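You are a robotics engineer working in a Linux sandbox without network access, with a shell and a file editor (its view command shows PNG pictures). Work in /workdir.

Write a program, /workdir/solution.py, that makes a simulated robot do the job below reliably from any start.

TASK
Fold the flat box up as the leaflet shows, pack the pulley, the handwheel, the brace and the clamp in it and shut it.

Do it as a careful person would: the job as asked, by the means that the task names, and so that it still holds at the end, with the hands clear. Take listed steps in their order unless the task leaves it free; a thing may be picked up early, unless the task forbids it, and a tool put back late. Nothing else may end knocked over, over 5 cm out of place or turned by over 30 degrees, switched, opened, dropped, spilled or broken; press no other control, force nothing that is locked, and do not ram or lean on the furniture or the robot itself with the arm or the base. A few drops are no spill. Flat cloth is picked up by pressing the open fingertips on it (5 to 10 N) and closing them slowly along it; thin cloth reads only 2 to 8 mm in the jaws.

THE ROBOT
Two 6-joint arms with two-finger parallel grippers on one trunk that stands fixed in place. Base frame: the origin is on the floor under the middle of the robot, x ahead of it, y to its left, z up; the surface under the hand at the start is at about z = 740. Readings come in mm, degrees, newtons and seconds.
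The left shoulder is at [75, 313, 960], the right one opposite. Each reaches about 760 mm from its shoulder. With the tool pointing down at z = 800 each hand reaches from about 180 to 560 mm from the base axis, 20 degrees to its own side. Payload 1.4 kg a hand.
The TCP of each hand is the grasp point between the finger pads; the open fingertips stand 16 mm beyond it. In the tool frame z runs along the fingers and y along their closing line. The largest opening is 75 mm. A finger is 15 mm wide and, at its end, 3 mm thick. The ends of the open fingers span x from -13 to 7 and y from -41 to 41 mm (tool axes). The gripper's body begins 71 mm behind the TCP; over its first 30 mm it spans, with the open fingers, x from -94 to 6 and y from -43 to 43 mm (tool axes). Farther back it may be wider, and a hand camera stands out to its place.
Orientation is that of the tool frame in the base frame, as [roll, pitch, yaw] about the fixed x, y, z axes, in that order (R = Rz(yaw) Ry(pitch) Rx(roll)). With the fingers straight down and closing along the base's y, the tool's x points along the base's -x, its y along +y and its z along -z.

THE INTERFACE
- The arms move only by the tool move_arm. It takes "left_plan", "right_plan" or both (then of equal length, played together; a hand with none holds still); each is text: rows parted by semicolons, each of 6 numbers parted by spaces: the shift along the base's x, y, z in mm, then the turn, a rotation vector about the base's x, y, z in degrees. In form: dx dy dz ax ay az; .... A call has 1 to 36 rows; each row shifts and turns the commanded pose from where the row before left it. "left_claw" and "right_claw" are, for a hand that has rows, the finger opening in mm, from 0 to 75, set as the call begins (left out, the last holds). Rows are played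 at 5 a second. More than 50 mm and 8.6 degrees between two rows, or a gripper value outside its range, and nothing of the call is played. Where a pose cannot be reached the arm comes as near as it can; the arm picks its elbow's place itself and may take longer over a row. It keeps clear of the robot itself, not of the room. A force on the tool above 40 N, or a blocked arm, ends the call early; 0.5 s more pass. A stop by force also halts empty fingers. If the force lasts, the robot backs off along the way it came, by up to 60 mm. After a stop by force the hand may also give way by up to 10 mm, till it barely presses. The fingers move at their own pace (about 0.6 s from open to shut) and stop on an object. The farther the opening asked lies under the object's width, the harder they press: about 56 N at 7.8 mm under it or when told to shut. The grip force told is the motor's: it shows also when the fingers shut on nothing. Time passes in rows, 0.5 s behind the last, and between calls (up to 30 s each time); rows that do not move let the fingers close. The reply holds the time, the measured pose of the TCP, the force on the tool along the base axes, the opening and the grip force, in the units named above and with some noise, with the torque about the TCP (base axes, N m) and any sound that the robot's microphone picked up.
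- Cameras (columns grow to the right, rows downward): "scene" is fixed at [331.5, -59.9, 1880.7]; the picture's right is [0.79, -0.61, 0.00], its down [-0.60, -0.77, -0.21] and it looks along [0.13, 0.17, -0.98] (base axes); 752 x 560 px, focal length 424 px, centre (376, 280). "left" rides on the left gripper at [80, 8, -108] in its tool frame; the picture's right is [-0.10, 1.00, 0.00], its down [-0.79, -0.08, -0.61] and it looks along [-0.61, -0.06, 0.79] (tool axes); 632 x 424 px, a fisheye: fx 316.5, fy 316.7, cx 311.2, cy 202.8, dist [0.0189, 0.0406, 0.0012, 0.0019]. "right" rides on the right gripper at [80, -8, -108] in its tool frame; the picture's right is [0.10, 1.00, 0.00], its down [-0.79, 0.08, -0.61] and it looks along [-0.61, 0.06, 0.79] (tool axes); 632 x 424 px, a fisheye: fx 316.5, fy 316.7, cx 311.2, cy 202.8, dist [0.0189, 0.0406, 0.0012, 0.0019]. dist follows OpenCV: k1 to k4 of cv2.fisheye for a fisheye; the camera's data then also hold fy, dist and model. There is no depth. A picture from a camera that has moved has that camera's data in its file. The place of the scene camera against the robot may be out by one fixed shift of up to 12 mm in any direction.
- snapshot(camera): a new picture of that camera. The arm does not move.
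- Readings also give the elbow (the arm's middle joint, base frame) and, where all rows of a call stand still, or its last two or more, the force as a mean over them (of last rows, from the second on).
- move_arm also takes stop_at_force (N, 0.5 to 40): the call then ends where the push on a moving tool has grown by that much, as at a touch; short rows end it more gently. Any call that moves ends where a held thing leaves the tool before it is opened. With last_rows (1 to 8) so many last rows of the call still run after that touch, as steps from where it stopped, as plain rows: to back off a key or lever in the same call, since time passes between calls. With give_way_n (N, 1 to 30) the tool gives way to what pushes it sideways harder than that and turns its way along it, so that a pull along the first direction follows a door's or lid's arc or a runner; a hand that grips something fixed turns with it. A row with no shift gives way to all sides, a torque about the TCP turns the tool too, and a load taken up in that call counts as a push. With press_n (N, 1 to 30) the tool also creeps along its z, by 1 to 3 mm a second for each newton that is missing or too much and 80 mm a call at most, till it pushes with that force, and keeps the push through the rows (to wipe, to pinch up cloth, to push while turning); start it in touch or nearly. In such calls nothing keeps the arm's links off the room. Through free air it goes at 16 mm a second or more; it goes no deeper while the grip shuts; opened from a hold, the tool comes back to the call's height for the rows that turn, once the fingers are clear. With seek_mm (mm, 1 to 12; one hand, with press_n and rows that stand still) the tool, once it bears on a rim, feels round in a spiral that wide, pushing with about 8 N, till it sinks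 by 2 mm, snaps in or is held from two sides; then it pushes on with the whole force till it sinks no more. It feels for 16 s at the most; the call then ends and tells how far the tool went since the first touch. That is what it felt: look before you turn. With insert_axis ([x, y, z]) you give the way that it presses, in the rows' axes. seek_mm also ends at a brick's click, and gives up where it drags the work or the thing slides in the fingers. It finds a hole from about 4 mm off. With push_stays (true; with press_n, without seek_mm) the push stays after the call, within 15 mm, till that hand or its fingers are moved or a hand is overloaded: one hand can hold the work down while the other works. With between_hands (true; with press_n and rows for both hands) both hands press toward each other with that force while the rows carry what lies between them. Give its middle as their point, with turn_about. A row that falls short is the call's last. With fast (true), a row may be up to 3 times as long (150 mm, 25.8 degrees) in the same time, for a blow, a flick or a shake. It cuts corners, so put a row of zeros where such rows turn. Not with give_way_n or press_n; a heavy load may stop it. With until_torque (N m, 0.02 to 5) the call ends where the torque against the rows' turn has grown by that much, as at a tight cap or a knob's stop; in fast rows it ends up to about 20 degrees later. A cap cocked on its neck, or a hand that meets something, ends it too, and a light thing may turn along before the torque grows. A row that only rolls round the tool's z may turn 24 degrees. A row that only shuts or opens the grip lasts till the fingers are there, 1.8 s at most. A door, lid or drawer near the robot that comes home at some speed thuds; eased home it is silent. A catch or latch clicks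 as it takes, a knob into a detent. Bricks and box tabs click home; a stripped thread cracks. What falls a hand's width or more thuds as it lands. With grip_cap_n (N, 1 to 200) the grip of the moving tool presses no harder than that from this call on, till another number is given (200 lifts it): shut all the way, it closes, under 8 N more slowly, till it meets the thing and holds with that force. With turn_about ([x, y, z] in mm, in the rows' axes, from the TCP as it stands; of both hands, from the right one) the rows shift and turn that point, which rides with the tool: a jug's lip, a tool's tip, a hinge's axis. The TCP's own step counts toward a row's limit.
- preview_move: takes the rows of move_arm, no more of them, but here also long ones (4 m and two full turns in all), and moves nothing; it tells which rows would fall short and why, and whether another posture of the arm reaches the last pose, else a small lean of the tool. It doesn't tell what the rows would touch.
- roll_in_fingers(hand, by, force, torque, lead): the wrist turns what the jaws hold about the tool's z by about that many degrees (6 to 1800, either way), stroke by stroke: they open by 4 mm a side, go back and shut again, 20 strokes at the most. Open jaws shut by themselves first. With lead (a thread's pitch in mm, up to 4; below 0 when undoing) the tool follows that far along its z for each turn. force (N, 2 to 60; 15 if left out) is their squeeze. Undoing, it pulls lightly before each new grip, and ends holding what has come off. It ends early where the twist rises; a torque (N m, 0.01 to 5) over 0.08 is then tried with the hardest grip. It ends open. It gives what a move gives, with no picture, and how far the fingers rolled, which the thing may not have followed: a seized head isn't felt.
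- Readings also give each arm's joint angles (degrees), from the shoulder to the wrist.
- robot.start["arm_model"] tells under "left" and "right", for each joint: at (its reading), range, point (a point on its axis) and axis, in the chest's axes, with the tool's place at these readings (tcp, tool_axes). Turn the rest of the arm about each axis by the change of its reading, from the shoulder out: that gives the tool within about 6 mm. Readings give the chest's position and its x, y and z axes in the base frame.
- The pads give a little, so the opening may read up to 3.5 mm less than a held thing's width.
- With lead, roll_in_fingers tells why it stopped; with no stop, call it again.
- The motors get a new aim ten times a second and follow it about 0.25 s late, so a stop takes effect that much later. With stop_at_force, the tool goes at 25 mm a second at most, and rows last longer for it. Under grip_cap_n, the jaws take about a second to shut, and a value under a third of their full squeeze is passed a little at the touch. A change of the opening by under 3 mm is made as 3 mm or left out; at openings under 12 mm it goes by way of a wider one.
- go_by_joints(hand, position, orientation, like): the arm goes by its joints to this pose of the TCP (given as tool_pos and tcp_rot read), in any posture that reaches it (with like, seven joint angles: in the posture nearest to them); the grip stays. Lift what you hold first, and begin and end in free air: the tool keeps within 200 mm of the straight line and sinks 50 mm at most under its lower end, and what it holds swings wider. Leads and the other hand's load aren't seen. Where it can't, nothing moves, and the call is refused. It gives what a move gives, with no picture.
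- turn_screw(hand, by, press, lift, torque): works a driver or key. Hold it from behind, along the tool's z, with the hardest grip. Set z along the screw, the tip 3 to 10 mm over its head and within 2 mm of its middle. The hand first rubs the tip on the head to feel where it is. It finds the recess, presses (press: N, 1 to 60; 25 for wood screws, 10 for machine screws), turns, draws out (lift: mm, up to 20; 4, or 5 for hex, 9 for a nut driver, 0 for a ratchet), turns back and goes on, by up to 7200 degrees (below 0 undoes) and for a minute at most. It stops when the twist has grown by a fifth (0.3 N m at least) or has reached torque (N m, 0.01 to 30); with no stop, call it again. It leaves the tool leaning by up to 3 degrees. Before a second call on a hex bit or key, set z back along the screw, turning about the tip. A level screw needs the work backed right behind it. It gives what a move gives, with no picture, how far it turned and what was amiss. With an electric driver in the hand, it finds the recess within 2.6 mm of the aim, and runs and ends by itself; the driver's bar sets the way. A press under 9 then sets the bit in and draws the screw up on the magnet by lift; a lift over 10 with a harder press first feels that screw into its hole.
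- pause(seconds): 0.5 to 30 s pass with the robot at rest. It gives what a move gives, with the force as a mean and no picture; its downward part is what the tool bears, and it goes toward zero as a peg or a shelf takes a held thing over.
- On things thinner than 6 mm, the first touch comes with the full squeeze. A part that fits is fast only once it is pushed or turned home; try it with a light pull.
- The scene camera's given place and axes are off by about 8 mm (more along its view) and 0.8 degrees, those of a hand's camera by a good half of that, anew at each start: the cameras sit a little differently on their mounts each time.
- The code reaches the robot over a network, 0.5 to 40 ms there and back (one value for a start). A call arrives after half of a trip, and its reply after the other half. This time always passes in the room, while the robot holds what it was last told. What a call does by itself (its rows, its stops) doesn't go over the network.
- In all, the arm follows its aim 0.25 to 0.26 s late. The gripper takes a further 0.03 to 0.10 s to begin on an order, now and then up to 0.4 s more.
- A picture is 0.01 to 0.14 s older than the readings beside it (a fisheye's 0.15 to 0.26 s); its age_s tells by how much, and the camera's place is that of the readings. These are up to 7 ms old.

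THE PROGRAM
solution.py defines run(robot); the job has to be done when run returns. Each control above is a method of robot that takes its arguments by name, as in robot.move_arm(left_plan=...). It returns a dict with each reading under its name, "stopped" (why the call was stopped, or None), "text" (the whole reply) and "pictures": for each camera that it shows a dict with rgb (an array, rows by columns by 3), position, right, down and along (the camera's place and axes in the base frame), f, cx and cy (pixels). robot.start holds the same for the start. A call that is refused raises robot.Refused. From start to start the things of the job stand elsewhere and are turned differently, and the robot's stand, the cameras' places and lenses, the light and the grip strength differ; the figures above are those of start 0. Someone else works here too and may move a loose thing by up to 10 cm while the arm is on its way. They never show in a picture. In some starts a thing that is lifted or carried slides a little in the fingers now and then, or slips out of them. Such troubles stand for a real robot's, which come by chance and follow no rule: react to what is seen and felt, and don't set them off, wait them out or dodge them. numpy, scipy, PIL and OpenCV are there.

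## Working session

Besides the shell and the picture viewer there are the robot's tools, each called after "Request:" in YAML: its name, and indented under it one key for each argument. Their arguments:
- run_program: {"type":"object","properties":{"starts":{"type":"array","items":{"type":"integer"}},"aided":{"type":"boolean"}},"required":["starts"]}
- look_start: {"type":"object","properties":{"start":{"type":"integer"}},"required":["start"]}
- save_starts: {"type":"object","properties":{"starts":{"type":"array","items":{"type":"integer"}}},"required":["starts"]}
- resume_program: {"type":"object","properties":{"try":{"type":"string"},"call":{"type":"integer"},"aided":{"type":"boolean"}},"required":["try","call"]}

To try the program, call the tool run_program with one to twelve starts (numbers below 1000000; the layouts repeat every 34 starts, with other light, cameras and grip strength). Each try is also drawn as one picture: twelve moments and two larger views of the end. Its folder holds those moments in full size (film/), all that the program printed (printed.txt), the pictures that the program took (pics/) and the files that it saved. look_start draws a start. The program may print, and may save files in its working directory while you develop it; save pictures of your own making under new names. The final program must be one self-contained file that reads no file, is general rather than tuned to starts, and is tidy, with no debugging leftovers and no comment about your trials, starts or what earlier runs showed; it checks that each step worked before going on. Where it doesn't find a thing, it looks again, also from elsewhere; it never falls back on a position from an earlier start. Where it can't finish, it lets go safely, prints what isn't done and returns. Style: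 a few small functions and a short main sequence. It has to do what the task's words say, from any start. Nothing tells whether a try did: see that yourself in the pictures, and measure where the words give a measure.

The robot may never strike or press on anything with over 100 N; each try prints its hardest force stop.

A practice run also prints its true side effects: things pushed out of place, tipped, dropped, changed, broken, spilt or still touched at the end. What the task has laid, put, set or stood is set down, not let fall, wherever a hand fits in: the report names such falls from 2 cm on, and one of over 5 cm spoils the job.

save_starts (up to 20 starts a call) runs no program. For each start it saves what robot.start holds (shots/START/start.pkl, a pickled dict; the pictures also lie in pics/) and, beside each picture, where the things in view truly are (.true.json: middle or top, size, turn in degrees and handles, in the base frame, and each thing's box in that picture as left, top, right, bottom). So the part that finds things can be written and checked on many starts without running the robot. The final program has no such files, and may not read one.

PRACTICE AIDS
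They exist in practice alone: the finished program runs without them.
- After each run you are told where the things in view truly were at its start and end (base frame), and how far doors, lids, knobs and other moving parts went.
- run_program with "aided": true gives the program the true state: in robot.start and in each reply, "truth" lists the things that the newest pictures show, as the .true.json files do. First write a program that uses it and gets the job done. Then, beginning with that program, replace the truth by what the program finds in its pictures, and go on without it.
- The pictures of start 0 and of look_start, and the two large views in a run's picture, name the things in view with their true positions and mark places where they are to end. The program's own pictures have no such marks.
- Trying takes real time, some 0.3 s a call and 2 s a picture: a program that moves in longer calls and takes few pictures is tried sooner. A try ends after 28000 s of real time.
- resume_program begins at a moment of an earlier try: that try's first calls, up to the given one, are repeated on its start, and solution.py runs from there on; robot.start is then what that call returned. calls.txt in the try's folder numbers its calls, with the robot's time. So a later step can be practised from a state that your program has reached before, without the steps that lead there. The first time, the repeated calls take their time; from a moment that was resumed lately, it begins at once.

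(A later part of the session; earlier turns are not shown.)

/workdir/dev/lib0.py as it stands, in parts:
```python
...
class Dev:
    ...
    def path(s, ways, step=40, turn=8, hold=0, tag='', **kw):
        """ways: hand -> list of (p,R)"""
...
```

Request:
run_program:
  starts: [2012,2013,2014,2015,2016,2017,2018,2019,2020,2021,2022,2023]

```text
start 2012: the program ran to its end; ended at 1272 s after 540 calls; force stops 0; side effects: none; picture: runs/134_start2012/film.png
truly, at the start (base frame, mm): flat box middle [456.0, -202.0, 741.0], turned 162.0 degrees; pulley middle [472.0, 110.0, 753.0], turned 44.0 degrees; flat box inside top [455.0, -204.0, 743.0], turned 162.0 degrees; handwheel middle [527.0, 164.0, 753.0], turned 54.0 degrees; brace middle [417.0, 166.0, 753.0], turned 36.0 degrees; clamp middle [473.0, 220.0, 753.0], turned 69.0 degrees; flat box right side middle [341.0, -165.0, 741.0], turned to 0.0 degrees (shut 90.0, open 0.0); flat box right front ear middle [375.0, -60.0, 741.0], turned to -0.0 degrees (shut 90.0, open 0.0); flat box right back ear middle [308.0, -268.0, 741.0], turned to 0.0 degrees (shut 90.0, open 0.0); flat box front wall middle [489.0, -99.0, 741.0], turned to -0.0 degrees (shut 90.0, open 0.0); flat box wall top middle [497.0, -73.0, 741.0], turned to -0.0 degrees (shut 90.0, open 0.0); flat box inner wall middle [506.0, -47.0, 741.0], turned to -0.0 degrees (shut 90.0, open 0.0); flat box back wall middle [423.0, -305.0, 741.0], turned to -0.0 degrees (shut 90.0, open 0.0); flat box right lid wing middle [285.0, -372.0, 741.0], turned to 0.0 degrees (shut 90.0, open 0.0); fan carrier middle [686.0, 539.0, 764.0], turned 0.0 degrees; order tray middle [472.0, 165.0, 745.0], turned 44.0 degrees
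truly, at the end (base frame, mm): flat box middle [391.0, -83.0, 741.0], turned 179.0 degrees; pulley middle [435.0, -119.0, 752.0], turned 1.0 degrees; flat box inside top [391.0, -84.0, 743.0], turned 179.0 degrees; handwheel middle [347.0, -112.0, 752.0], turned -31.0 degrees; brace middle [345.0, -47.0, 752.0], turned -1.0 degrees; clamp middle [433.0, -57.0, 752.0], turned -90.0 degrees; folded teal t-shirt middle [511.0, -741.0, 771.0], turned -89.0 degrees; flat box right back ear middle [320.0, -162.0, 766.0], turned to 89.8 degrees (shut 90.0, open 0.0); folded teal t-shirt middle [520.0, -737.0, 750.0], turned -91.0 degrees; flat box back wall middle [390.0, -168.0, 766.0], turned to 87.5 degrees (shut 90.0, open 0.0); order tray middle [472.0, 165.0, 745.0], turned 44.0 degrees
truly, parts that move: flat box right side turns from 90 (shut) to 0 (open) degrees: 0 at the start, 0 to 136.3 on the way, 89.7 at the end; flat box right front ear turns from 90 (shut) to 0 (open) degrees: -0 at the start, -3.6 to 146.1 on the way, 89.6 at the end; flat box right back ear turns from 90 (shut) to 0 (open) degrees: 0 at the start, -3.6 to 153.1 on the way, 89.8 at the end; flat box front wall turns from 90 (shut) to 0 (open) degrees: -0 at the start, -1.2 to 90.7 on the way, 89.4 at the end; flat box wall top turns from 90 (shut) to 0 (open) degrees: -0 at the start, -0.2 to 97.2 on the way, 90 at the end; flat box inner wall turns from 90 (shut) to 0 (open) degrees: -0 at the start, -0 to 109.9 on the way, 89.2 at the end; flat box back wall turns from 90 (shut) to 0 (open) degrees: -0 at the start, -0.6 to 90.5 on the way, 87.5 at the end; flat box right lid wing turns from 90 (shut) to 0 (open) degrees: 0 at the start, 0 to 152.1 on the way, 90.4 at the end

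start 2013: the program ran to its end; ended at 1178 s after 508 calls; force stops 0; side effects: none; picture: runs/134_start2013/film.png
truly, at the start (base frame, mm): flat box middle [379.0, -200.0, 741.0], turned 155.0 degrees; pulley middle [414.0, 257.0, 753.0], turned -126.0 degrees; flat box inside top [378.0, -201.0, 743.0], turned 155.0 degrees; handwheel middle [368.0, 194.0, 753.0], turned -116.0 degrees; brace middle [477.0, 211.0, 753.0], turned -134.0 degrees; clamp middle [431.0, 148.0, 753.0], turned -101.0 degrees; flat box right front ear middle [316.0, -49.0, 741.0], turned to -0.0 degrees (shut 90.0, open 0.0); order tray middle [423.0, 202.0, 745.0], turned -126.0 degrees; flat box right side middle [269.0, -148.0, 741.0], turned to 0.0 degrees (shut 90.0, open 0.0); flat box front wall middle [425.0, -101.0, 741.0], turned to -0.0 degrees (shut 90.0, open 0.0); flat box wall top middle [436.0, -77.0, 741.0], turned to -0.0 degrees (shut 90.0, open 0.0); flat box inner wall middle [448.0, -52.0, 741.0], turned to -0.0 degrees (shut 90.0, open 0.0); flat box right back ear middle [224.0, -246.0, 741.0], turned to 0.0 degrees (shut 90.0, open 0.0); flat box back wall middle [333.0, -298.0, 741.0], turned to -0.0 degrees (shut 90.0, open 0.0); flat box left front ear middle [535.0, -151.0, 741.0], turned to -0.0 degrees (shut 90.0, open 0.0); flat box left side middle [488.0, -251.0, 741.0], turned to 0.0 degrees (shut 90.0, open 0.0)
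truly, at the end (base frame, mm): flat box middle [356.0, -73.0, 741.0], turned 179.0 degrees; pulley middle [400.0, -105.0, 752.0], turned 151.0 degrees; flat box inside top [356.0, -75.0, 743.0], turned 179.0 degrees; handwheel middle [317.0, -105.0, 752.0], turned 149.0 degrees; brace middle [313.0, -56.0, 752.0], turned 179.0 degrees; clamp middle [399.0, -49.0, 752.0], turned -91.0 degrees; folded teal t-shirt middle [411.0, -741.0, 771.0], turned -89.0 degrees; folded teal t-shirt middle [420.0, -737.0, 750.0], turned -91.0 degrees; fan carrier middle [586.0, 539.0, 764.0], turned 0.0 degrees; flat box right back ear middle [286.0, -153.0, 766.0], turned to 89.5 degrees (shut 90.0, open 0.0); flat box back wall middle [356.0, -158.0, 766.0], turned to 87.5 degrees (shut 90.0, open 0.0); order tray middle [423.0, 202.0, 745.0], turned -126.0 degrees
truly, parts that move: flat box right front ear turns from 90 (shut) to 0 (open) degrees: -0 at the start, -21.2 to 145.7 on the way, 89.6 at the end; flat box right side turns from 90 (shut) to 0 (open) degrees: 0 at the start, 0 to 144.5 on the way, 89.6 at the end; flat box front wall turns from 90 (shut) to 0 (open) degrees: -0 at the start, -1 to 90.7 on the way, 89.4 at the end; flat box wall top turns from 90 (shut) to 0 (open) degrees: -0 at the start, -0.3 to 96.6 on the way, 90 at the end; flat box inner wall turns from 90 (shut) to 0 (open) degrees: -0 at the start, -0 to 110.2 on the way, 89.1 at the end; flat box right back ear turns from 90 (shut) to 0 (open) degrees: 0 at the start, -21.2 to 153.8 on the way, 89.5 at the end; flat box back wall turns from 90 (shut) to 0 (open) degrees: -0 at the start, -0.3 to 90.5 on the way, 87.5 at the end; flat box left front ear turns from 90 (shut) to 0 (open) degrees: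 -0 at the start, -5.9 to 145.9 on the way, 89.6 at the end

start 2014: the program ran to its end; ended at 1238 s after 521 calls; force stops 0; side effects: none; picture: runs/134_start2014/film.png
truly, at the start (base frame, mm): flat box middle [408.0, -309.0, 742.0], turned -145.0 degrees; pulley middle [529.0, 67.0, 753.0], turned 156.0 degrees; flat box inside top [409.0, -310.0, 743.0], turned -145.0 degrees; handwheel middle [457.0, 98.0, 753.0], turned 166.0 degrees; brace middle [497.0, -4.0, 753.0], turned 148.0 degrees; clamp middle [426.0, 27.0, 753.0], turned -179.0 degrees; flat box front wall middle [346.0, -220.0, 742.0], turned to 0.0 degrees (shut 90.0, open 0.0); flat box wall top middle [330.0, -197.0, 742.0], turned to -0.0 degrees (shut 90.0, open 0.0); fan carrier middle [536.0, 439.0, 764.0], turned 0.0 degrees; flat box inner wall middle [315.0, -175.0, 742.0], turned to -0.0 degrees (shut 90.0, open 0.0); flat box right front ear middle [246.0, -287.0, 741.0], turned to 0.0 degrees (shut 90.0, open 0.0); flat box left front ear middle [444.0, -150.0, 742.0], turned to 0.0 degrees (shut 90.0, open 0.0); flat box right side middle [309.0, -378.0, 742.0], turned to 0.0 degrees (shut 90.0, open 0.0); flat box left side middle [507.0, -240.0, 742.0], turned to 0.0 degrees (shut 90.0, open 0.0); flat box back wall middle [470.0, -397.0, 742.0], turned to -0.0 degrees (shut 90.0, open 0.0); flat box right back ear middle [371.0, -466.0, 742.0], turned to -0.0 degrees (shut 90.0, open 0.0)
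truly, at the end (base frame, mm): flat box middle [362.0, -166.0, 741.0], turned 178.0 degrees; flat box inside top [362.0, -167.0, 743.0], turned 178.0 degrees; brace middle [319.0, -129.0, 752.0], turned 88.0 degrees; clamp middle [406.0, -143.0, 752.0], turned 111.0 degrees; flat box right back ear middle [290.0, -245.0, 766.0], turned to 89.5 degrees (shut 90.0, open 0.0); flat box back wall middle [360.0, -250.0, 766.0], turned to 88.7 degrees (shut 90.0, open 0.0); fan carrier middle [536.0, 439.0, 764.0], turned 0.0 degrees; flat box right lid wing middle [270.0, -167.0, 768.0], turned to 89.7 degrees (shut 90.0, open 0.0); flat box right side middle [265.0, -163.0, 766.0], turned to 89.5 degrees (shut 90.0, open 0.0); flat box lid middle [362.0, -172.0, 786.0], turned to 93.7 degrees (shut 90.0, open 0.0); folded teal t-shirt middle [361.0, -841.0, 771.0], turned -89.0 degrees; folded teal t-shirt middle [369.0, -837.0, 750.0], turned -91.0 degrees; flat box left side middle [459.0, -168.0, 766.0], turned to 89.5 degrees (shut 90.0, open 0.0)
truly, parts that move: flat box front wall turns from 90 (shut) to 0 (open) degrees: 0 at the start, -0.1 to 90.7 on the way, 89.4 at the end; flat box wall top turns from 90 (shut) to 0 (open) degrees: -0 at the start, -0.3 to 96.4 on the way, 90.3 at the end; flat box inner wall turns from 90 (shut) to 0 (open) degrees: -0 at the start, -0 to 109.2 on the way, 88.8 at the end; flat box right front ear turns from 90 (shut) to 0 (open) degrees: 0 at the start, -10.1 to 145.7 on the way, 89.6 at the end; flat box left front ear turns from 90 (shut) to 0 (open) degrees: 0 at the start, -1.2 to 145.1 on the way, 89.6 at the end; flat box right side turns from 90 (shut) to 0 (open) degrees: 0 at the start, 0 to 139.4 on the way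, 89.5 at the end; flat box left side turns from 90 (shut) to 0 (open) degrees: 0 at the start, 0 to 134.9 on the way, 89.5 at the end; flat box back wall turns from 90 (shut) to 0 (open) degrees: -0 at the start, -0.9 to 90.5 on the way, 88.7 at the end

start 2015: the program ran to its end; ended at 1238 s after 513 calls; force stops 0; side effects: none; picture: runs/134_start2015/film.png
truly, at the start (base frame, mm): flat box middle [413.0, -262.0, 741.0], turned -170.0 degrees; pulley middle [440.0, -6.0, 753.0], turned 12.0 degrees; flat box inside top [413.0, -264.0, 743.0], turned -170.0 degrees; handwheel middle [517.0, 11.0, 753.0], turned 22.0 degrees; brace middle [424.0, 70.0, 753.0], turned 4.0 degrees; clamp middle [500.0, 87.0, 753.0], turned 37.0 degrees; fan carrier middle [536.0, 439.0, 764.0], turned 0.0 degrees; flat box right side middle [294.0, -283.0, 741.0], turned to 0.0 degrees (shut 90.0, open 0.0); flat box right front ear middle [276.0, -174.0, 741.0], turned to -0.0 degrees (shut 90.0, open 0.0); flat box right back ear middle [312.0, -389.0, 741.0], turned to 0.0 degrees (shut 90.0, open 0.0); flat box front wall middle [395.0, -156.0, 741.0], turned to -0.0 degrees (shut 90.0, open 0.0); flat box wall top middle [390.0, -129.0, 741.0], turned to -0.0 degrees (shut 90.0, open 0.0); flat box back wall middle [431.0, -369.0, 741.0], turned to -0.0 degrees (shut 90.0, open 0.0); flat box inner wall middle [386.0, -102.0, 741.0], turned to 0.0 degrees (shut 90.0, open 0.0); flat box left side middle [532.0, -242.0, 741.0], turned to 0.0 degrees (shut 90.0, open 0.0); flat box right lid wing middle [340.0, -492.0, 741.0], turned to 0.0 degrees (shut 90.0, open 0.0)
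truly, at the end (base frame, mm): flat box middle [365.0, -169.0, 741.0], turned 179.0 degrees; flat box inside top [365.0, -171.0, 743.0], turned 179.0 degrees; brace middle [323.0, -151.0, 752.0], turned -90.0 degrees; clamp middle [410.0, -144.0, 752.0], turned -90.0 degrees; flat box right back ear middle [294.0, -249.0, 766.0], turned to 89.7 degrees (shut 90.0, open 0.0); flat box back wall middle [364.0, -254.0, 766.0], turned to 87.5 degrees (shut 90.0, open 0.0); fan carrier middle [536.0, 439.0, 764.0], turned 0.0 degrees; flat box right lid wing middle [273.0, -172.0, 768.0], turned to 89.5 degrees (shut 90.0, open 0.0); flat box right side middle [268.0, -168.0, 766.0], turned to 89.6 degrees (shut 90.0, open 0.0); flat box lid middle [365.0, -176.0, 786.0], turned to 94.7 degrees (shut 90.0, open 0.0); folded teal t-shirt middle [361.0, -841.0, 771.0], turned -89.0 degrees; folded teal t-shirt middle [369.0, -837.0, 750.0], turned -91.0 degrees; flat box left side middle [461.0, -170.0, 766.0], turned to 89.6 degrees (shut 90.0, open 0.0)
truly, parts that move: flat box right side turns from 90 (shut) to 0 (open) degrees: 0 at the start, 0 to 135.5 on the way, 89.6 at the end; flat box right front ear turns from 90 (shut) to 0 (open) degrees: -0 at the start, -2.2 to 145.3 on the way, 89.6 at the end; flat box right back ear turns from 90 (shut) to 0 (open) degrees: 0 at the start, -2.2 to 153.9 on the way, 89.7 at the end; flat box front wall turns from 90 (shut) to 0 (open) degrees: -0 at the start, -0.1 to 90.7 on the way, 89.4 at the end; flat box wall top turns from 90 (shut) to 0 (open) degrees: -0 at the start, -0.3 to 97.5 on the way, 90.2 at the end; flat box back wall turns from 90 (shut) to 0 (open) degrees: -0 at the start, -1.4 to 90.5 on the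 way, 87.5 at the end; flat box inner wall turns from 90 (shut) to 0 (open) degrees: 0 at the start, 0 to 107.5 on the way, 89 at the end; flat box left side turns from 90 (shut) to 0 (open) degrees: 0 at the start, 0 to 136.6 on the way, 89.6 at the end

start 2016: the program ran to its end; ended at 1195 s after 511 calls; force stops 0; side effects: none; picture: runs/134_start2016/film.png
truly, at the start (base frame, mm): flat box middle [324.0, -263.0, 741.0], turned -167.0 degrees; pulley middle [377.0, 129.0, 753.0], turned -50.0 degrees; flat box inside top [324.0, -265.0, 743.0], turned -167.0 degrees; handwheel middle [426.0, 69.0, 753.0], turned -40.0 degrees; brace middle [437.0, 179.0, 753.0], turned -58.0 degrees; clamp middle [486.0, 119.0, 753.0], turned -25.0 degrees; fan carrier middle [536.0, 489.0, 764.0], turned 0.0 degrees; flat box front wall middle [300.0, -158.0, 741.0], turned to -0.0 degrees (shut 90.0, open 0.0); flat box wall top middle [293.0, -131.0, 741.0], turned to -0.0 degrees (shut 90.0, open 0.0); flat box inner wall middle [287.0, -105.0, 741.0], turned to 0.0 degrees (shut 90.0, open 0.0); flat box right front ear middle [182.0, -183.0, 741.0], turned to -0.0 degrees (shut 90.0, open 0.0); flat box left front ear middle [417.0, -129.0, 741.0], turned to -0.0 degrees (shut 90.0, open 0.0); flat box right side middle [207.0, -290.0, 741.0], turned to 0.0 degrees (shut 90.0, open 0.0); flat box left side middle [442.0, -236.0, 741.0], turned to 0.0 degrees (shut 90.0, open 0.0); flat box back wall middle [349.0, -369.0, 741.0], turned to -0.0 degrees (shut 90.0, open 0.0); flat box right back ear middle [231.0, -395.0, 741.0], turned to 0.0 degrees (shut 90.0, open 0.0)
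truly, at the end (base frame, mm): flat box middle [367.0, -99.0, 741.0], turned 179.0 degrees; pulley middle [411.0, -129.0, 752.0], turned -115.0 degrees; flat box inside top [367.0, -101.0, 743.0], turned 179.0 degrees; handwheel middle [327.0, -129.0, 752.0], turned -91.0 degrees; brace middle [327.0, -80.0, 752.0], turned -91.0 degrees; clamp middle [413.0, -70.0, 752.0], turned -93.0 degrees; fan carrier middle [536.0, 489.0, 764.0], turned 0.0 degrees; folded teal t-shirt middle [361.0, -791.0, 771.0], turned -89.0 degrees; folded teal t-shirt middle [369.0, -787.0, 750.0], turned -91.0 degrees; flat box right back ear middle [296.0, -178.0, 766.0], turned to 89.6 degrees (shut 90.0, open 0.0); flat box back wall middle [365.0, -184.0, 766.0], turned to 87.5 degrees (shut 90.0, open 0.0); flat box right lid wing middle [275.0, -101.0, 768.0], turned to 89.8 degrees (shut 90.0, open 0.0); flat box lid middle [367.0, -106.0, 786.0], turned to 94.9 degrees (shut 90.0, open 0.0); flat box right side middle [271.0, -97.0, 766.0], turned to 89.6 degrees (shut 90.0, open 0.0)
truly, parts that move: flat box front wall turns from 90 (shut) to 0 (open) degrees: -0 at the start, -0.2 to 90.8 on the way, 89.4 at the end; flat box wall top turns from 90 (shut) to 0 (open) degrees: -0 at the start, -0.3 to 96.6 on the way, 88.5 at the end; flat box inner wall turns from 90 (shut) to 0 (open) degrees: 0 at the start, 0 to 111.2 on the way, 90.6 at the end; flat box right front ear turns from 90 (shut) to 0 (open) degrees: -0 at the start, -2.1 to 145.4 on the way, 89.6 at the end; flat box left front ear turns from 90 (shut) to 0 (open) degrees: -0 at the start, -4.1 to 145.5 on the way, 89.6 at the end; flat box right side turns from 90 (shut) to 0 (open) degrees: 0 at the start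, 0 to 135.4 on the way, 89.6 at the end; flat box left side turns from 90 (shut) to 0 (open) degrees: 0 at the start, 0 to 136.5 on the way, 89.6 at the end; flat box back wall turns from 90 (shut) to 0 (open) degrees: -0 at the start, -0.7 to 90.5 on the way, 87.5 at the end

start 2017: the program ran to its end; ended at 1231 s after 518 calls; force stops 0; side effects: none; picture: runs/134_start2017/film.png
truly, at the start (base frame, mm): flat box middle [421.0, -280.0, 741.0], turned -126.0 degrees; pulley middle [566.0, 168.0, 753.0], turned 125.0 degrees; flat box inside top [423.0, -281.0, 743.0], turned -126.0 degrees; handwheel middle [522.0, 232.0, 753.0], turned 135.0 degrees; brace middle [502.0, 124.0, 753.0], turned 117.0 degrees; clamp middle [458.0, 188.0, 753.0], turned 150.0 degrees; flat box front wall middle [334.0, -216.0, 741.0], turned to -0.0 degrees (shut 90.0, open 0.0); flat box wall top middle [312.0, -200.0, 741.0], turned to -0.0 degrees (shut 90.0, open 0.0); flat box inner wall middle [290.0, -184.0, 741.0], turned to -0.0 degrees (shut 90.0, open 0.0); flat box left front ear middle [404.0, -118.0, 741.0], turned to -0.0 degrees (shut 90.0, open 0.0); flat box left side middle [493.0, -183.0, 741.0], turned to 0.0 degrees (shut 90.0, open 0.0); flat box right front ear middle [261.0, -312.0, 741.0], turned to -0.0 degrees (shut 90.0, open 0.0); flat box right side middle [350.0, -377.0, 741.0], turned to 0.0 degrees (shut 90.0, open 0.0); flat box back wall middle [509.0, -344.0, 741.0], turned to -0.0 degrees (shut 90.0, open 0.0); flat box left back ear middle [580.0, -247.0, 741.0], turned to 0.0 degrees (shut 90.0, open 0.0); flat box right back ear middle [437.0, -441.0, 741.0], turned to 0.0 degrees (shut 90.0, open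 0.0)
truly, at the end (base frame, mm): flat box middle [370.0, -85.0, 741.0], turned -179.0 degrees; pulley middle [413.0, -115.0, 752.0], turned 38.0 degrees; flat box inside top [370.0, -87.0, 743.0], turned -179.0 degrees; handwheel middle [330.0, -114.0, 752.0], turned 30.0 degrees; brace middle [327.0, -48.0, 752.0], turned 91.0 degrees; clamp middle [414.0, -58.0, 752.0], turned 90.0 degrees; flat box right back ear middle [301.0, -167.0, 766.0], turned to 89.4 degrees (shut 90.0, open 0.0); flat box back wall middle [371.0, -170.0, 766.0], turned to 87.5 degrees (shut 90.0, open 0.0); folded teal t-shirt middle [461.0, -791.0, 771.0], turned -89.0 degrees; folded teal t-shirt middle [469.0, -787.0, 750.0], turned -91.0 degrees; fan carrier middle [636.0, 489.0, 764.0], turned 0.0 degrees; flat box right lid wing middle [278.0, -91.0, 768.0], turned to 90.1 degrees (shut 90.0, open 0.0); flat box right side middle [273.0, -86.0, 766.0], turned to 89.6 degrees (shut 90.0, open 0.0); flat box lid middle [370.0, -92.0, 786.0], turned to 94.9 degrees (shut 90.0, open 0.0)
truly, parts that move: flat box front wall turns from 90 (shut) to 0 (open) degrees: -0 at the start, -0.4 to 90.7 on the way, 89.4 at the end; flat box wall top turns from 90 (shut) to 0 (open) degrees: -0 at the start, -0.3 to 96.9 on the way, 89.7 at the end; flat box inner wall turns from 90 (shut) to 0 (open) degrees: -0 at the start, -0 to 110.6 on the way, 89.4 at the end; flat box left front ear turns from 90 (shut) to 0 (open) degrees: -0 at the start, -1.7 to 145.6 on the way, 89.6 at the end; flat box left side turns from 90 (shut) to 0 (open) degrees: 0 at the start, 0 to 135.2 on the way, 89.6 at the end; flat box right front ear turns from 90 (shut) to 0 (open) degrees: -0 at the start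, -4.6 to 145.2 on the way, 89.6 at the end; flat box right side turns from 90 (shut) to 0 (open) degrees: 0 at the start, 0 to 136.7 on the way, 89.6 at the end; flat box back wall turns from 90 (shut) to 0 (open) degrees: -0 at the start, -0.6 to 90.5 on the way, 87.5 at the end
pack pulley: the pulley is not in the fingers

start 2018: the program ran to its end; ended at 1156 s after 492 calls; force stops 0; side effects: none; picture: runs/134_start2018/film.png
truly, at the start (base frame, mm): flat box middle [458.0, -187.0, 742.0], turned -172.0 degrees; pulley middle [445.0, 338.0, 753.0], turned -105.0 degrees; flat box inside top [458.0, -189.0, 744.0], turned -172.0 degrees; handwheel middle [424.0, 263.0, 753.0], turned -95.0 degrees; brace middle [520.0, 317.0, 753.0], turned -113.0 degrees; clamp middle [499.0, 242.0, 753.0], turned -80.0 degrees; order tray middle [472.0, 290.0, 745.0], turned -105.0 degrees; flat box right front ear middle [322.0, -96.0, 742.0], turned to -0.0 degrees (shut 90.0, open 0.0); flat box inner wall middle [434.0, -26.0, 742.0], turned to -0.0 degrees (shut 90.0, open 0.0); flat box wall top middle [438.0, -53.0, 742.0], turned to -0.0 degrees (shut 90.0, open 0.0); flat box right side middle [338.0, -205.0, 742.0], turned to 0.0 degrees (shut 90.0, open 0.0); flat box front wall middle [442.0, -80.0, 742.0], turned to -0.0 degrees (shut 90.0, open 0.0); flat box right back ear middle [355.0, -311.0, 742.0], turned to 0.0 degrees (shut 90.0, open 0.0); flat box left front ear middle [561.0, -61.0, 743.0], turned to -0.0 degrees (shut 90.0, open 0.0); flat box back wall middle [474.0, -294.0, 742.0], turned to -0.0 degrees (shut 90.0, open 0.0); flat box left side middle [577.0, -169.0, 743.0], turned to 0.2 degrees (shut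 90.0, open 0.0)
truly, at the end (base frame, mm): flat box middle [362.0, -83.0, 741.0], turned 178.0 degrees; pulley middle [406.0, -112.0, 752.0], turned 160.0 degrees; flat box inside top [362.0, -84.0, 743.0], turned 178.0 degrees; handwheel middle [319.0, -109.0, 752.0], turned 147.0 degrees; brace middle [319.0, -63.0, 752.0], turned 178.0 degrees; clamp middle [406.0, -60.0, 752.0], turned -92.0 degrees; folded teal t-shirt middle [361.0, -691.0, 771.0], turned -89.0 degrees; folded teal t-shirt middle [369.0, -687.0, 750.0], turned -91.0 degrees; fan carrier middle [536.0, 589.0, 764.0], turned 0.0 degrees; order tray middle [472.0, 290.0, 745.0], turned -105.0 degrees; flat box right back ear middle [289.0, -161.0, 766.0], turned to 89.6 degrees (shut 90.0, open 0.0); flat box back wall middle [359.0, -168.0, 766.0], turned to 87.5 degrees (shut 90.0, open 0.0); flat box right lid wing middle [270.0, -84.0, 768.0], turned to 89.9 degrees (shut 90.0, open 0.0); flat box lid middle [362.0, -90.0, 787.0], turned to 94.4 degrees (shut 90.0, open 0.0)
truly, parts that move: flat box right front ear turns from 90 (shut) to 0 (open) degrees: -0 at the start, -2.9 to 145.5 on the way, 89.6 at the end; flat box inner wall turns from 90 (shut) to 0 (open) degrees: -0 at the start, -0 to 107.4 on the way, 88.9 at the end; flat box wall top turns from 90 (shut) to 0 (open) degrees: -0 at the start, -0.3 to 96.4 on the way, 90.2 at the end; flat box right side turns from 90 (shut) to 0 (open) degrees: 0 at the start, 0 to 135.9 on the way, 89.6 at the end; flat box front wall turns from 90 (shut) to 0 (open) degrees: -0 at the start, -0.1 to 90.7 on the way, 89.4 at the end; flat box right back ear turns from 90 (shut) to 0 (open) degrees: 0 at the start, -2.9 to 153.8 on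 the way, 89.6 at the end; flat box left front ear turns from 90 (shut) to 0 (open) degrees: -0 at the start, -4.4 to 145.6 on the way, 89.6 at the end; flat box back wall turns from 90 (shut) to 0 (open) degrees: -0 at the start, -0.9 to 90.5 on the way, 87.5 at the end

start 2019: the program ran to its end; ended at 1297 s after 546 calls; force stops 0; side effects: none; picture: runs/134_start2019/film.png
truly, at the start (base frame, mm): flat box middle [467.0, -256.0, 741.0], turned -36.0 degrees; pulley middle [596.0, 115.0, 753.0], turned 95.0 degrees; flat box inside top [468.0, -255.0, 743.0], turned -36.0 degrees; handwheel middle [589.0, 192.0, 753.0], turned 105.0 degrees; brace middle [518.0, 108.0, 753.0], turned 87.0 degrees; clamp middle [511.0, 186.0, 753.0], turned 120.0 degrees; flat box left side middle [369.0, -186.0, 741.0], turned to 0.0 degrees (shut 90.0, open 0.0); flat box left front ear middle [305.0, -275.0, 741.0], turned to -0.0 degrees (shut 90.0, open 0.0); flat box left back ear middle [432.0, -98.0, 741.0], turned to 0.0 degrees (shut 90.0, open 0.0); flat box front wall middle [404.0, -344.0, 741.0], turned to -0.0 degrees (shut 90.0, open 0.0); flat box wall top middle [388.0, -366.0, 741.0], turned to -0.0 degrees (shut 90.0, open 0.0); flat box back wall middle [530.0, -168.0, 741.0], turned to -0.0 degrees (shut 90.0, open 0.0); fan carrier middle [636.0, 489.0, 764.0], turned 0.0 degrees; flat box left lid wing middle [502.0, -17.0, 741.0], turned to 0.0 degrees (shut 90.0, open 0.0); flat box inner wall middle [372.0, -388.0, 741.0], turned to -0.0 degrees (shut 90.0, open 0.0); flat box lid middle [590.0, -84.0, 741.0], turned to 0.0 degrees (shut 90.0, open 0.0)
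truly, at the end (base frame, mm): flat box middle [367.0, -86.0, 741.0], turned 179.0 degrees; pulley middle [412.0, -110.0, 752.0], turned 17.0 degrees; flat box inside top [367.0, -87.0, 743.0], turned 179.0 degrees; handwheel middle [328.0, -118.0, 752.0], turned 31.0 degrees; brace middle [323.0, -51.0, 752.0], turned 89.0 degrees; clamp middle [411.0, -63.0, 752.0], turned 90.0 degrees; flat box right back ear middle [296.0, -165.0, 766.0], turned to 90.0 degrees (shut 90.0, open 0.0); flat box back wall middle [366.0, -171.0, 766.0], turned to 87.6 degrees (shut 90.0, open 0.0); folded teal t-shirt middle [461.0, -791.0, 771.0], turned -89.0 degrees; folded teal t-shirt middle [469.0, -787.0, 750.0], turned -91.0 degrees; fan carrier middle [636.0, 489.0, 764.0], turned 0.0 degrees; flat box right lid wing middle [275.0, -89.0, 768.0], turned to 90.2 degrees (shut 90.0, open 0.0)
truly, parts that move: flat box left side turns from 90 (shut) to 0 (open) degrees: 0 at the start, 0 to 136.1 on the way, 89.7 at the end; flat box left front ear turns from 90 (shut) to 0 (open) degrees: -0 at the start, -3.4 to 145 on the way, 89.6 at the end; flat box left back ear turns from 90 (shut) to 0 (open) degrees: 0 at the start, -3.4 to 153.1 on the way, 90 at the end; flat box front wall turns from 90 (shut) to 0 (open) degrees: -0 at the start, -0.9 to 90.7 on the way, 89.4 at the end; flat box wall top turns from 90 (shut) to 0 (open) degrees: -0 at the start, -0.2 to 97.5 on the way, 89.7 at the end; flat box back wall turns from 90 (shut) to 0 (open) degrees: -0 at the start, -0.9 to 90.5 on the way, 87.6 at the end; flat box left lid wing turns from 90 (shut) to 0 (open) degrees: 0 at the start, 0 to 152.4 on the way, 90.4 at the end; flat box inner wall turns from 90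 (shut) to 0 (open) degrees: -0 at the start, -0 to 111.9 on the way, 89.4 at the end

start 2020: the program ran to its end; ended at 1243 s after 526 calls; force stops 0; side effects: none; picture: runs/134_start2020/film.png
truly, at the start (base frame, mm): flat box middle [355.0, -257.0, 742.0], turned -130.0 degrees; pulley middle [508.0, 94.0, 753.0], turned 95.0 degrees; flat box inside top [356.0, -258.0, 743.0], turned -130.0 degrees; handwheel middle [501.0, 171.0, 753.0], turned 105.0 degrees; brace middle [430.0, 87.0, 753.0], turned 87.0 degrees; clamp middle [424.0, 165.0, 753.0], turned 120.0 degrees; flat box front wall middle [272.0, -187.0, 742.0], turned to -0.0 degrees (shut 90.0, open 0.0); flat box wall top middle [251.0, -170.0, 742.0], turned to 0.0 degrees (shut 90.0, open 0.0); flat box left side middle [432.0, -165.0, 742.0], turned to -0.0 degrees (shut 90.0, open 0.0); flat box inner wall middle [230.0, -152.0, 742.0], turned to 0.0 degrees (shut 90.0, open 0.0); flat box left front ear middle [348.0, -94.0, 742.0], turned to -0.0 degrees (shut 90.0, open 0.0); flat box right side middle [277.0, -349.0, 742.0], turned to -0.0 degrees (shut 90.0, open 0.0); flat box right front ear middle [193.0, -278.0, 742.0], turned to -0.0 degrees (shut 90.0, open 0.0); flat box back wall middle [437.0, -327.0, 742.0], turned to -0.0 degrees (shut 90.0, open 0.0); flat box left back ear middle [515.0, -235.0, 742.0], turned to -0.0 degrees (shut 90.0, open 0.0); flat box right back ear middle [359.0, -419.0, 742.0], turned to -0.0 degrees (shut 90.0, open 0.0)
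truly, at the end (base frame, mm): flat box middle [362.0, -93.0, 741.0], turned 179.0 degrees; flat box inside top [362.0, -95.0, 743.0], turned 179.0 degrees; brace middle [320.0, -60.0, 752.0], turned -2.0 degrees; clamp middle [406.0, -69.0, 752.0], turned 88.0 degrees; fan carrier middle [536.0, 489.0, 764.0], turned 0.0 degrees; folded teal t-shirt middle [361.0, -791.0, 771.0], turned -89.0 degrees; folded teal t-shirt middle [369.0, -787.0, 750.0], turned -91.0 degrees; flat box right back ear middle [291.0, -173.0, 766.0], turned to 89.4 degrees (shut 90.0, open 0.0); flat box back wall middle [361.0, -178.0, 766.0], turned to 87.5 degrees (shut 90.0, open 0.0); flat box right lid wing middle [270.0, -96.0, 768.0], turned to 90.0 degrees (shut 90.0, open 0.0); flat box lid middle [362.0, -100.0, 786.0], turned to 94.9 degrees (shut 90.0, open 0.0); flat box right side middle [266.0, -91.0, 766.0], turned to 89.6 degrees (shut 90.0, open 0.0)
truly, parts that move: flat box front wall turns from 90 (shut) to 0 (open) degrees: -0 at the start, -0.3 to 90.7 on the way, 89.4 at the end; flat box wall top turns from 90 (shut) to 0 (open) degrees: 0 at the start, -0.3 to 96.6 on the way, 90.2 at the end; flat box left side turns from 90 (shut) to 0 (open) degrees: -0 at the start, -0 to 136.5 on the way, 89.6 at the end; flat box inner wall turns from 90 (shut) to 0 (open) degrees: 0 at the start, 0 to 109.8 on the way, 89 at the end; flat box left front ear turns from 90 (shut) to 0 (open) degrees: -0 at the start, -4.1 to 145.8 on the way, 89.6 at the end; flat box right side turns from 90 (shut) to 0 (open) degrees: -0 at the start, -0 to 136.1 on the way, 89.6 at the end; flat box right front ear turns from 90 (shut) to 0 (open) degrees: -0 at the start, -3.3 to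 145.5 on the way, 89.6 at the end; flat box back wall turns from 90 (shut) to 0 (open) degrees: -0 at the start, -0.8 to 90.5 on the way, 87.5 at the end

start 2021: the program ran to its end; ended at 1195 s after 500 calls; force stops 0; side effects: none; picture: runs/134_start2021/film.png
truly, at the start (base frame, mm): flat box middle [469.0, -154.0, 741.0], turned 161.0 degrees; pulley middle [531.0, 263.0, 753.0], turned -156.0 degrees; flat box inside top [468.0, -155.0, 743.0], turned 161.0 degrees; handwheel middle [460.0, 230.0, 753.0], turned -146.0 degrees; brace middle [563.0, 192.0, 753.0], turned -164.0 degrees; clamp middle [492.0, 159.0, 753.0], turned -131.0 degrees; flat box right side middle [355.0, -113.0, 741.0], turned to 0.0 degrees (shut 90.0, open 0.0); flat box right back ear middle [319.0, -215.0, 741.0], turned to 0.0 degrees (shut 90.0, open 0.0); flat box right front ear middle [392.0, -10.0, 741.0], turned to -0.0 degrees (shut 90.0, open 0.0); flat box back wall middle [433.0, -256.0, 741.0], turned to -0.0 degrees (shut 90.0, open 0.0); flat box front wall middle [505.0, -51.0, 741.0], turned to -0.0 degrees (shut 90.0, open 0.0); flat box right lid wing middle [293.0, -319.0, 741.0], turned to 0.0 degrees (shut 90.0, open 0.0); flat box wall top middle [514.0, -26.0, 741.0], turned to -0.0 degrees (shut 90.0, open 0.0); flat box inner wall middle [523.0, 0.0, 741.0], turned to -0.0 degrees (shut 90.0, open 0.0); flat box lid middle [399.0, -353.0, 741.0], turned to 0.0 degrees (shut 90.0, open 0.0); fan carrier middle [586.0, 539.0, 764.0], turned 0.0 degrees
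truly, at the end (base frame, mm): flat box middle [356.0, -81.0, 741.0], turned 178.0 degrees; flat box inside top [356.0, -82.0, 743.0], turned 178.0 degrees; brace middle [313.0, -66.0, 752.0], turned 177.0 degrees; clamp middle [399.0, -60.0, 752.0], turned 89.0 degrees; folded teal t-shirt middle [411.0, -741.0, 771.0], turned -89.0 degrees; folded teal t-shirt middle [419.0, -737.0, 750.0], turned -91.0 degrees; fan carrier middle [586.0, 539.0, 764.0], turned 0.0 degrees; flat box right back ear middle [283.0, -159.0, 766.0], turned to 89.4 degrees (shut 90.0, open 0.0); flat box back wall middle [352.0, -166.0, 766.0], turned to 87.5 degrees (shut 90.0, open 0.0); order tray middle [511.0, 211.0, 745.0], turned -156.0 degrees
truly, parts that move: flat box right side turns from 90 (shut) to 0 (open) degrees: 0 at the start, 0 to 135.6 on the way, 89.6 at the end; flat box right back ear turns from 90 (shut) to 0 (open) degrees: 0 at the start, -2.5 to 153.5 on the way, 89.4 at the end; flat box right front ear turns from 90 (shut) to 0 (open) degrees: -0 at the start, -2.5 to 145.8 on the way, 89.6 at the end; flat box back wall turns from 90 (shut) to 0 (open) degrees: -0 at the start, -0.8 to 90.5 on the way, 87.5 at the end; flat box front wall turns from 90 (shut) to 0 (open) degrees: -0 at the start, -0.6 to 90.7 on the way, 89.4 at the end; flat box right lid wing turns from 90 (shut) to 0 (open) degrees: 0 at the start, -0.4 to 151.2 on the way, 89.7 at the end; flat box wall top turns from 90 (shut) to 0 (open) degrees: -0 at the start, -0.3 to 96.4 on the way, 90.2 at the end; flat box inner wall turns from 90 (shut) to 0 (open) degrees: -0 at the start, -0 to 110.4 on the way, 89 at the end

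start 2022: the program ran to its end; ended at 1185 s after 505 calls; force stops 0; side effects: none; picture: runs/134_start2022/film.png
truly, at the start (base frame, mm): flat box middle [467.0, -121.0, 742.0], turned 155.0 degrees; pulley middle [488.0, 258.0, 753.0], turned 172.0 degrees; flat box inside top [467.0, -122.0, 743.0], turned 155.0 degrees; handwheel middle [411.0, 269.0, 753.0], turned -178.0 degrees; brace middle [478.0, 181.0, 753.0], turned 164.0 degrees; clamp middle [401.0, 191.0, 753.0], turned -163.0 degrees; flat box right side middle [358.0, -69.0, 742.0], turned to -0.0 degrees (shut 90.0, open 0.0); flat box right back ear middle [312.0, -166.0, 742.0], turned to 0.0 degrees (shut 90.0, open 0.0); flat box right front ear middle [406.0, 30.0, 742.0], turned to -0.0 degrees (shut 90.0, open 0.0); flat box right lid wing middle [275.0, -267.0, 741.0], turned to 0.0 degrees (shut 90.0, open 0.0); flat box back wall middle [421.0, -218.0, 742.0], turned to 0.0 degrees (shut 90.0, open 0.0); fan carrier middle [586.0, 639.0, 764.0], turned 0.0 degrees; flat box front wall middle [514.0, -23.0, 742.0], turned to -0.0 degrees (shut 90.0, open 0.0); flat box lid middle [376.0, -311.0, 742.0], turned to 0.0 degrees (shut 90.0, open 0.0); flat box wall top middle [526.0, 2.0, 742.0], turned to -0.0 degrees (shut 90.0, open 0.0); flat box inner wall middle [537.0, 26.0, 742.0], turned to -0.0 degrees (shut 90.0, open 0.0)
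truly, at the end (base frame, mm): flat box middle [360.0, -79.0, 741.0], turned 179.0 degrees; pulley middle [404.0, -105.0, 752.0], turned 94.0 degrees; flat box inside top [360.0, -80.0, 743.0], turned 179.0 degrees; handwheel middle [322.0, -108.0, 752.0], turned 89.0 degrees; brace middle [316.0, -44.0, 752.0], turned 88.0 degrees; clamp middle [405.0, -55.0, 752.0], turned 89.0 degrees; folded teal t-shirt middle [409.0, -655.0, 771.0], turned -90.0 degrees; folded teal t-shirt middle [418.0, -652.0, 750.0], turned -92.0 degrees; order tray middle [445.0, 225.0, 745.0], turned 172.0 degrees; flat box right back ear middle [289.0, -158.0, 766.0], turned to 89.5 degrees (shut 90.0, open 0.0); fan carrier middle [586.0, 639.0, 764.0], turned 0.0 degrees; flat box back wall middle [359.0, -164.0, 766.0], turned to 87.5 degrees (shut 90.0, open 0.0)
truly, parts that move: flat box right side turns from 90 (shut) to 0 (open) degrees: -0 at the start, -0 to 148.1 on the way, 89.6 at the end; flat box right back ear turns from 90 (shut) to 0 (open) degrees: 0 at the start, -34.3 to 153.3 on the way, 89.5 at the end; flat box right front ear turns from 90 (shut) to 0 (open) degrees: -0 at the start, -34.4 to 145.4 on the way, 89.6 at the end; flat box right lid wing turns from 90 (shut) to 0 (open) degrees: 0 at the start, -0.1 to 148.8 on the way, 88.5 at the end; flat box back wall turns from 90 (shut) to 0 (open) degrees: 0 at the start, -0.8 to 90.5 on the way, 87.5 at the end; flat box front wall turns from 90 (shut) to 0 (open) degrees: -0 at the start, -0.7 to 90.7 on the way, 89.4 at the end; flat box lid turns from 90 (shut) to 0 (open) degrees: 0 at the start, -0.6 to 94.9 on the way, 94.9 at the end; flat box wall top turns from 90 (shut) to 0 (open) degrees: -0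 at the start, -0.3 to 96.4 on the way, 90.1 at the end

start 2023: the program ran to its end; ended at 1148 s after 484 calls; force stops 0; side effects: none; picture: runs/134_start2023/film.png
truly, at the start (base frame, mm): flat box middle [327.0, -168.0, 741.0], turned -179.0 degrees; pulley middle [322.0, 108.0, 753.0], turned -12.0 degrees; flat box inside top [327.0, -170.0, 743.0], turned -179.0 degrees; handwheel middle [398.0, 92.0, 753.0], turned -2.0 degrees; brace middle [338.0, 184.0, 753.0], turned -20.0 degrees; clamp middle [414.0, 169.0, 753.0], turned 13.0 degrees; flat box back wall middle [328.0, -276.0, 741.0], turned to -0.0 degrees (shut 90.0, open 0.0); flat box left side middle [448.0, -167.0, 741.0], turned to 0.0 degrees (shut 90.0, open 0.0); flat box front wall middle [326.0, -60.0, 741.0], turned to -0.0 degrees (shut 90.0, open 0.0); flat box left back ear middle [449.0, -274.0, 741.0], turned to 0.0 degrees (shut 90.0, open 0.0); flat box right side middle [206.0, -169.0, 741.0], turned to 0.0 degrees (shut 90.0, open 0.0); flat box wall top middle [326.0, -32.0, 741.0], turned to -0.0 degrees (shut 90.0, open 0.0); flat box left front ear middle [447.0, -57.0, 741.0], turned to -0.0 degrees (shut 90.0, open 0.0); order tray middle [368.0, 138.0, 745.0], turned -12.0 degrees; flat box right back ear middle [208.0, -277.0, 741.0], turned to 0.0 degrees (shut 90.0, open 0.0); flat box inner wall middle [326.0, -5.0, 741.0], turned to -0.0 degrees (shut 90.0, open 0.0)
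truly, at the end (base frame, mm): flat box middle [366.0, -77.0, 741.0], turned 179.0 degrees; pulley middle [408.0, -109.0, 752.0], turned -60.0 degrees; flat box inside top [366.0, -78.0, 743.0], turned 179.0 degrees; handwheel middle [322.0, -108.0, 752.0], turned -32.0 degrees; brace middle [321.0, -59.0, 752.0], turned -91.0 degrees; clamp middle [408.0, -50.0, 752.0], turned -93.0 degrees; fan carrier middle [536.0, 489.0, 764.0], turned 0.0 degrees; folded teal t-shirt middle [361.0, -791.0, 771.0], turned -89.0 degrees; folded teal t-shirt middle [369.0, -787.0, 750.0], turned -91.0 degrees; flat box right back ear middle [295.0, -156.0, 766.0], turned to 89.5 degrees (shut 90.0, open 0.0); flat box back wall middle [365.0, -162.0, 766.0], turned to 87.5 degrees (shut 90.0, open 0.0); order tray middle [368.0, 138.0, 745.0], turned -12.0 degrees
truly, parts that move: flat box back wall turns from 90 (shut) to 0 (open) degrees: -0 at the start, -0.7 to 90.5 on the way, 87.5 at the end; flat box left side turns from 90 (shut) to 0 (open) degrees: 0 at the start, 0 to 135.5 on the way, 89.6 at the end; flat box front wall turns from 90 (shut) to 0 (open) degrees: -0 at the start, -0.3 to 90.7 on the way, 89.4 at the end; flat box left back ear turns from 90 (shut) to 0 (open) degrees: 0 at the start, -2.2 to 152.2 on the way, 89.5 at the end; flat box right side turns from 90 (shut) to 0 (open) degrees: 0 at the start, 0 to 136.8 on the way, 89.7 at the end; flat box wall top turns from 90 (shut) to 0 (open) degrees: -0 at the start, -0.2 to 96.9 on the way, 90.3 at the end; flat box left front ear turns from 90 (shut) to 0 (open) degrees: -0 at the start, -2.2 to 145.5 on the way, 89.6 at the end; flat box right back ear turns from 90 (shut) to 0 (open) degrees: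 0 at the start, -4.8 to 153 on the way, 89.5 at the end
```

```bash
cd /workdir && ls runs/134_start2014 runs/134_start2014/film && ls runs/134_start2014/pics | tail -20 && for d in runs/134_*; do echo $d $(cat $d/printed.txt | tr '\n' '|'); done; cp solution.py dev/solution_final_b.py; md5sum solution.py
```

```text
runs/134_start2014:
calls.txt
film
film.png
pics
printed.txt
solution.py

runs/134_start2014/film:
00_0s.png
01_26s.png
02_80s.png
03_121s.png
04_181s.png
05_264s.png
06_426s.png
07_602s.png
08_760s.png
09_890s.png
10_1095s.png
11_1238s.png
522_left.json
522_left.png
525_left.json
525_left.png
528_left.json
528_left.png
531_left.json
531_left.png
534_left.json
534_left.png
538_right.json
538_right.png
541_left.json
541_left.png
550_left.json
550_left.png
566_right.json
566_right.png
575_right.json
575_right.png
runs/134_start2012
runs/134_start2013
runs/134_start2014
runs/134_start2015
runs/134_start2016
runs/134_start2017 pack pulley: the pulley is not in the fingers|
runs/134_start2018
runs/134_start2019
runs/134_start2020
runs/134_start2021
runs/134_start2022
runs/134_start2023
998898869b5aed095e41a86c26b7a148  solution.py
```

View /workdir/runs/134_start2014/film.png

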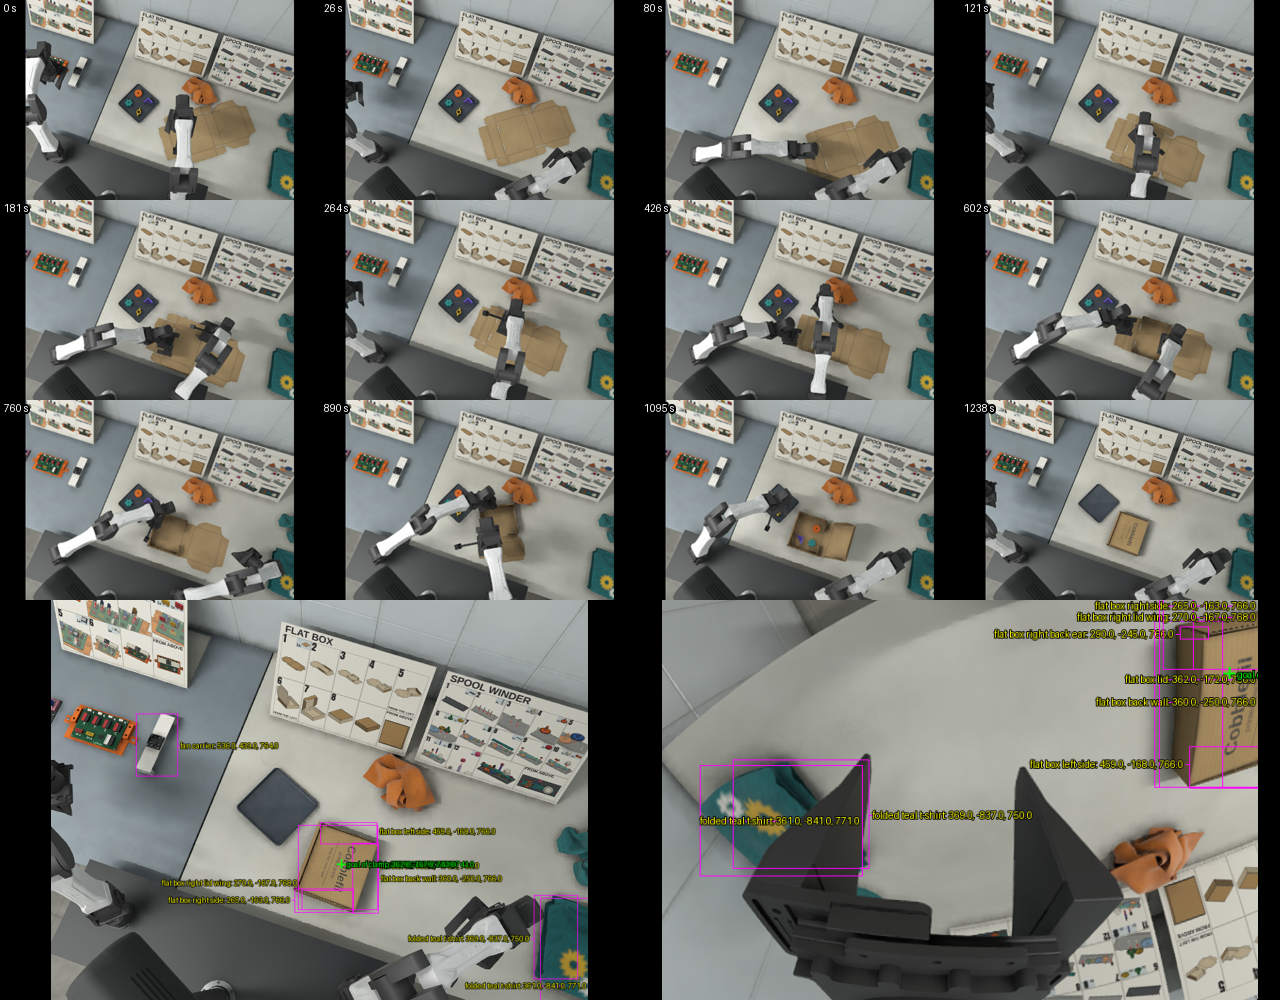

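```bash
cd /workdir && cat > dev/ends.py <<'E'
import sys, glob, os, cv2, numpy as np
n=sys.argv[1]
tiles=[]
for d in sorted(glob.glob(f'runs/{n}_start*')):
    ps=sorted(glob.glob(d+'/pics/*.png'), key=lambda p:int(os.path.basename(p).split('_')[0]))
    # last left picture before the last run of right pictures (shut phase)
    names=[os.path.basename(p) for p in ps]
    rights=[i for i,p in enumerate(names) if 'right' in p]
    # the first right picture after the packing: find the longest run of left pictures near the end
    k=None
    for i in rights[::-1]:
        if all('right' not in names[j] for j in range(i-4,i)):
            k=i;break
    a=cv2.imread(ps[k-1])[0:330,100:560]; b=cv2.imread(ps[rights[-1]])[0:330,100:560]
    t=np.hstack([a,b]); t=cv2.resize(t,None,fx=0.72,fy=0.72,interpolation=cv2.INTER_AREA)
    cv2.putText(t,d.split('start')[1],(4,18),0,0.6,(0,0,255),2)
    tiles.append(t)
while len(tiles)%2: tiles.append(tiles[0]*0)
cv2.imwrite('view/ends.png',np.vstack([np.hstack(tiles[i:i+2]) for i in range(0,len(tiles),2)]))
E
python3 dev/ends.py 134
```

```text
(no output)
```

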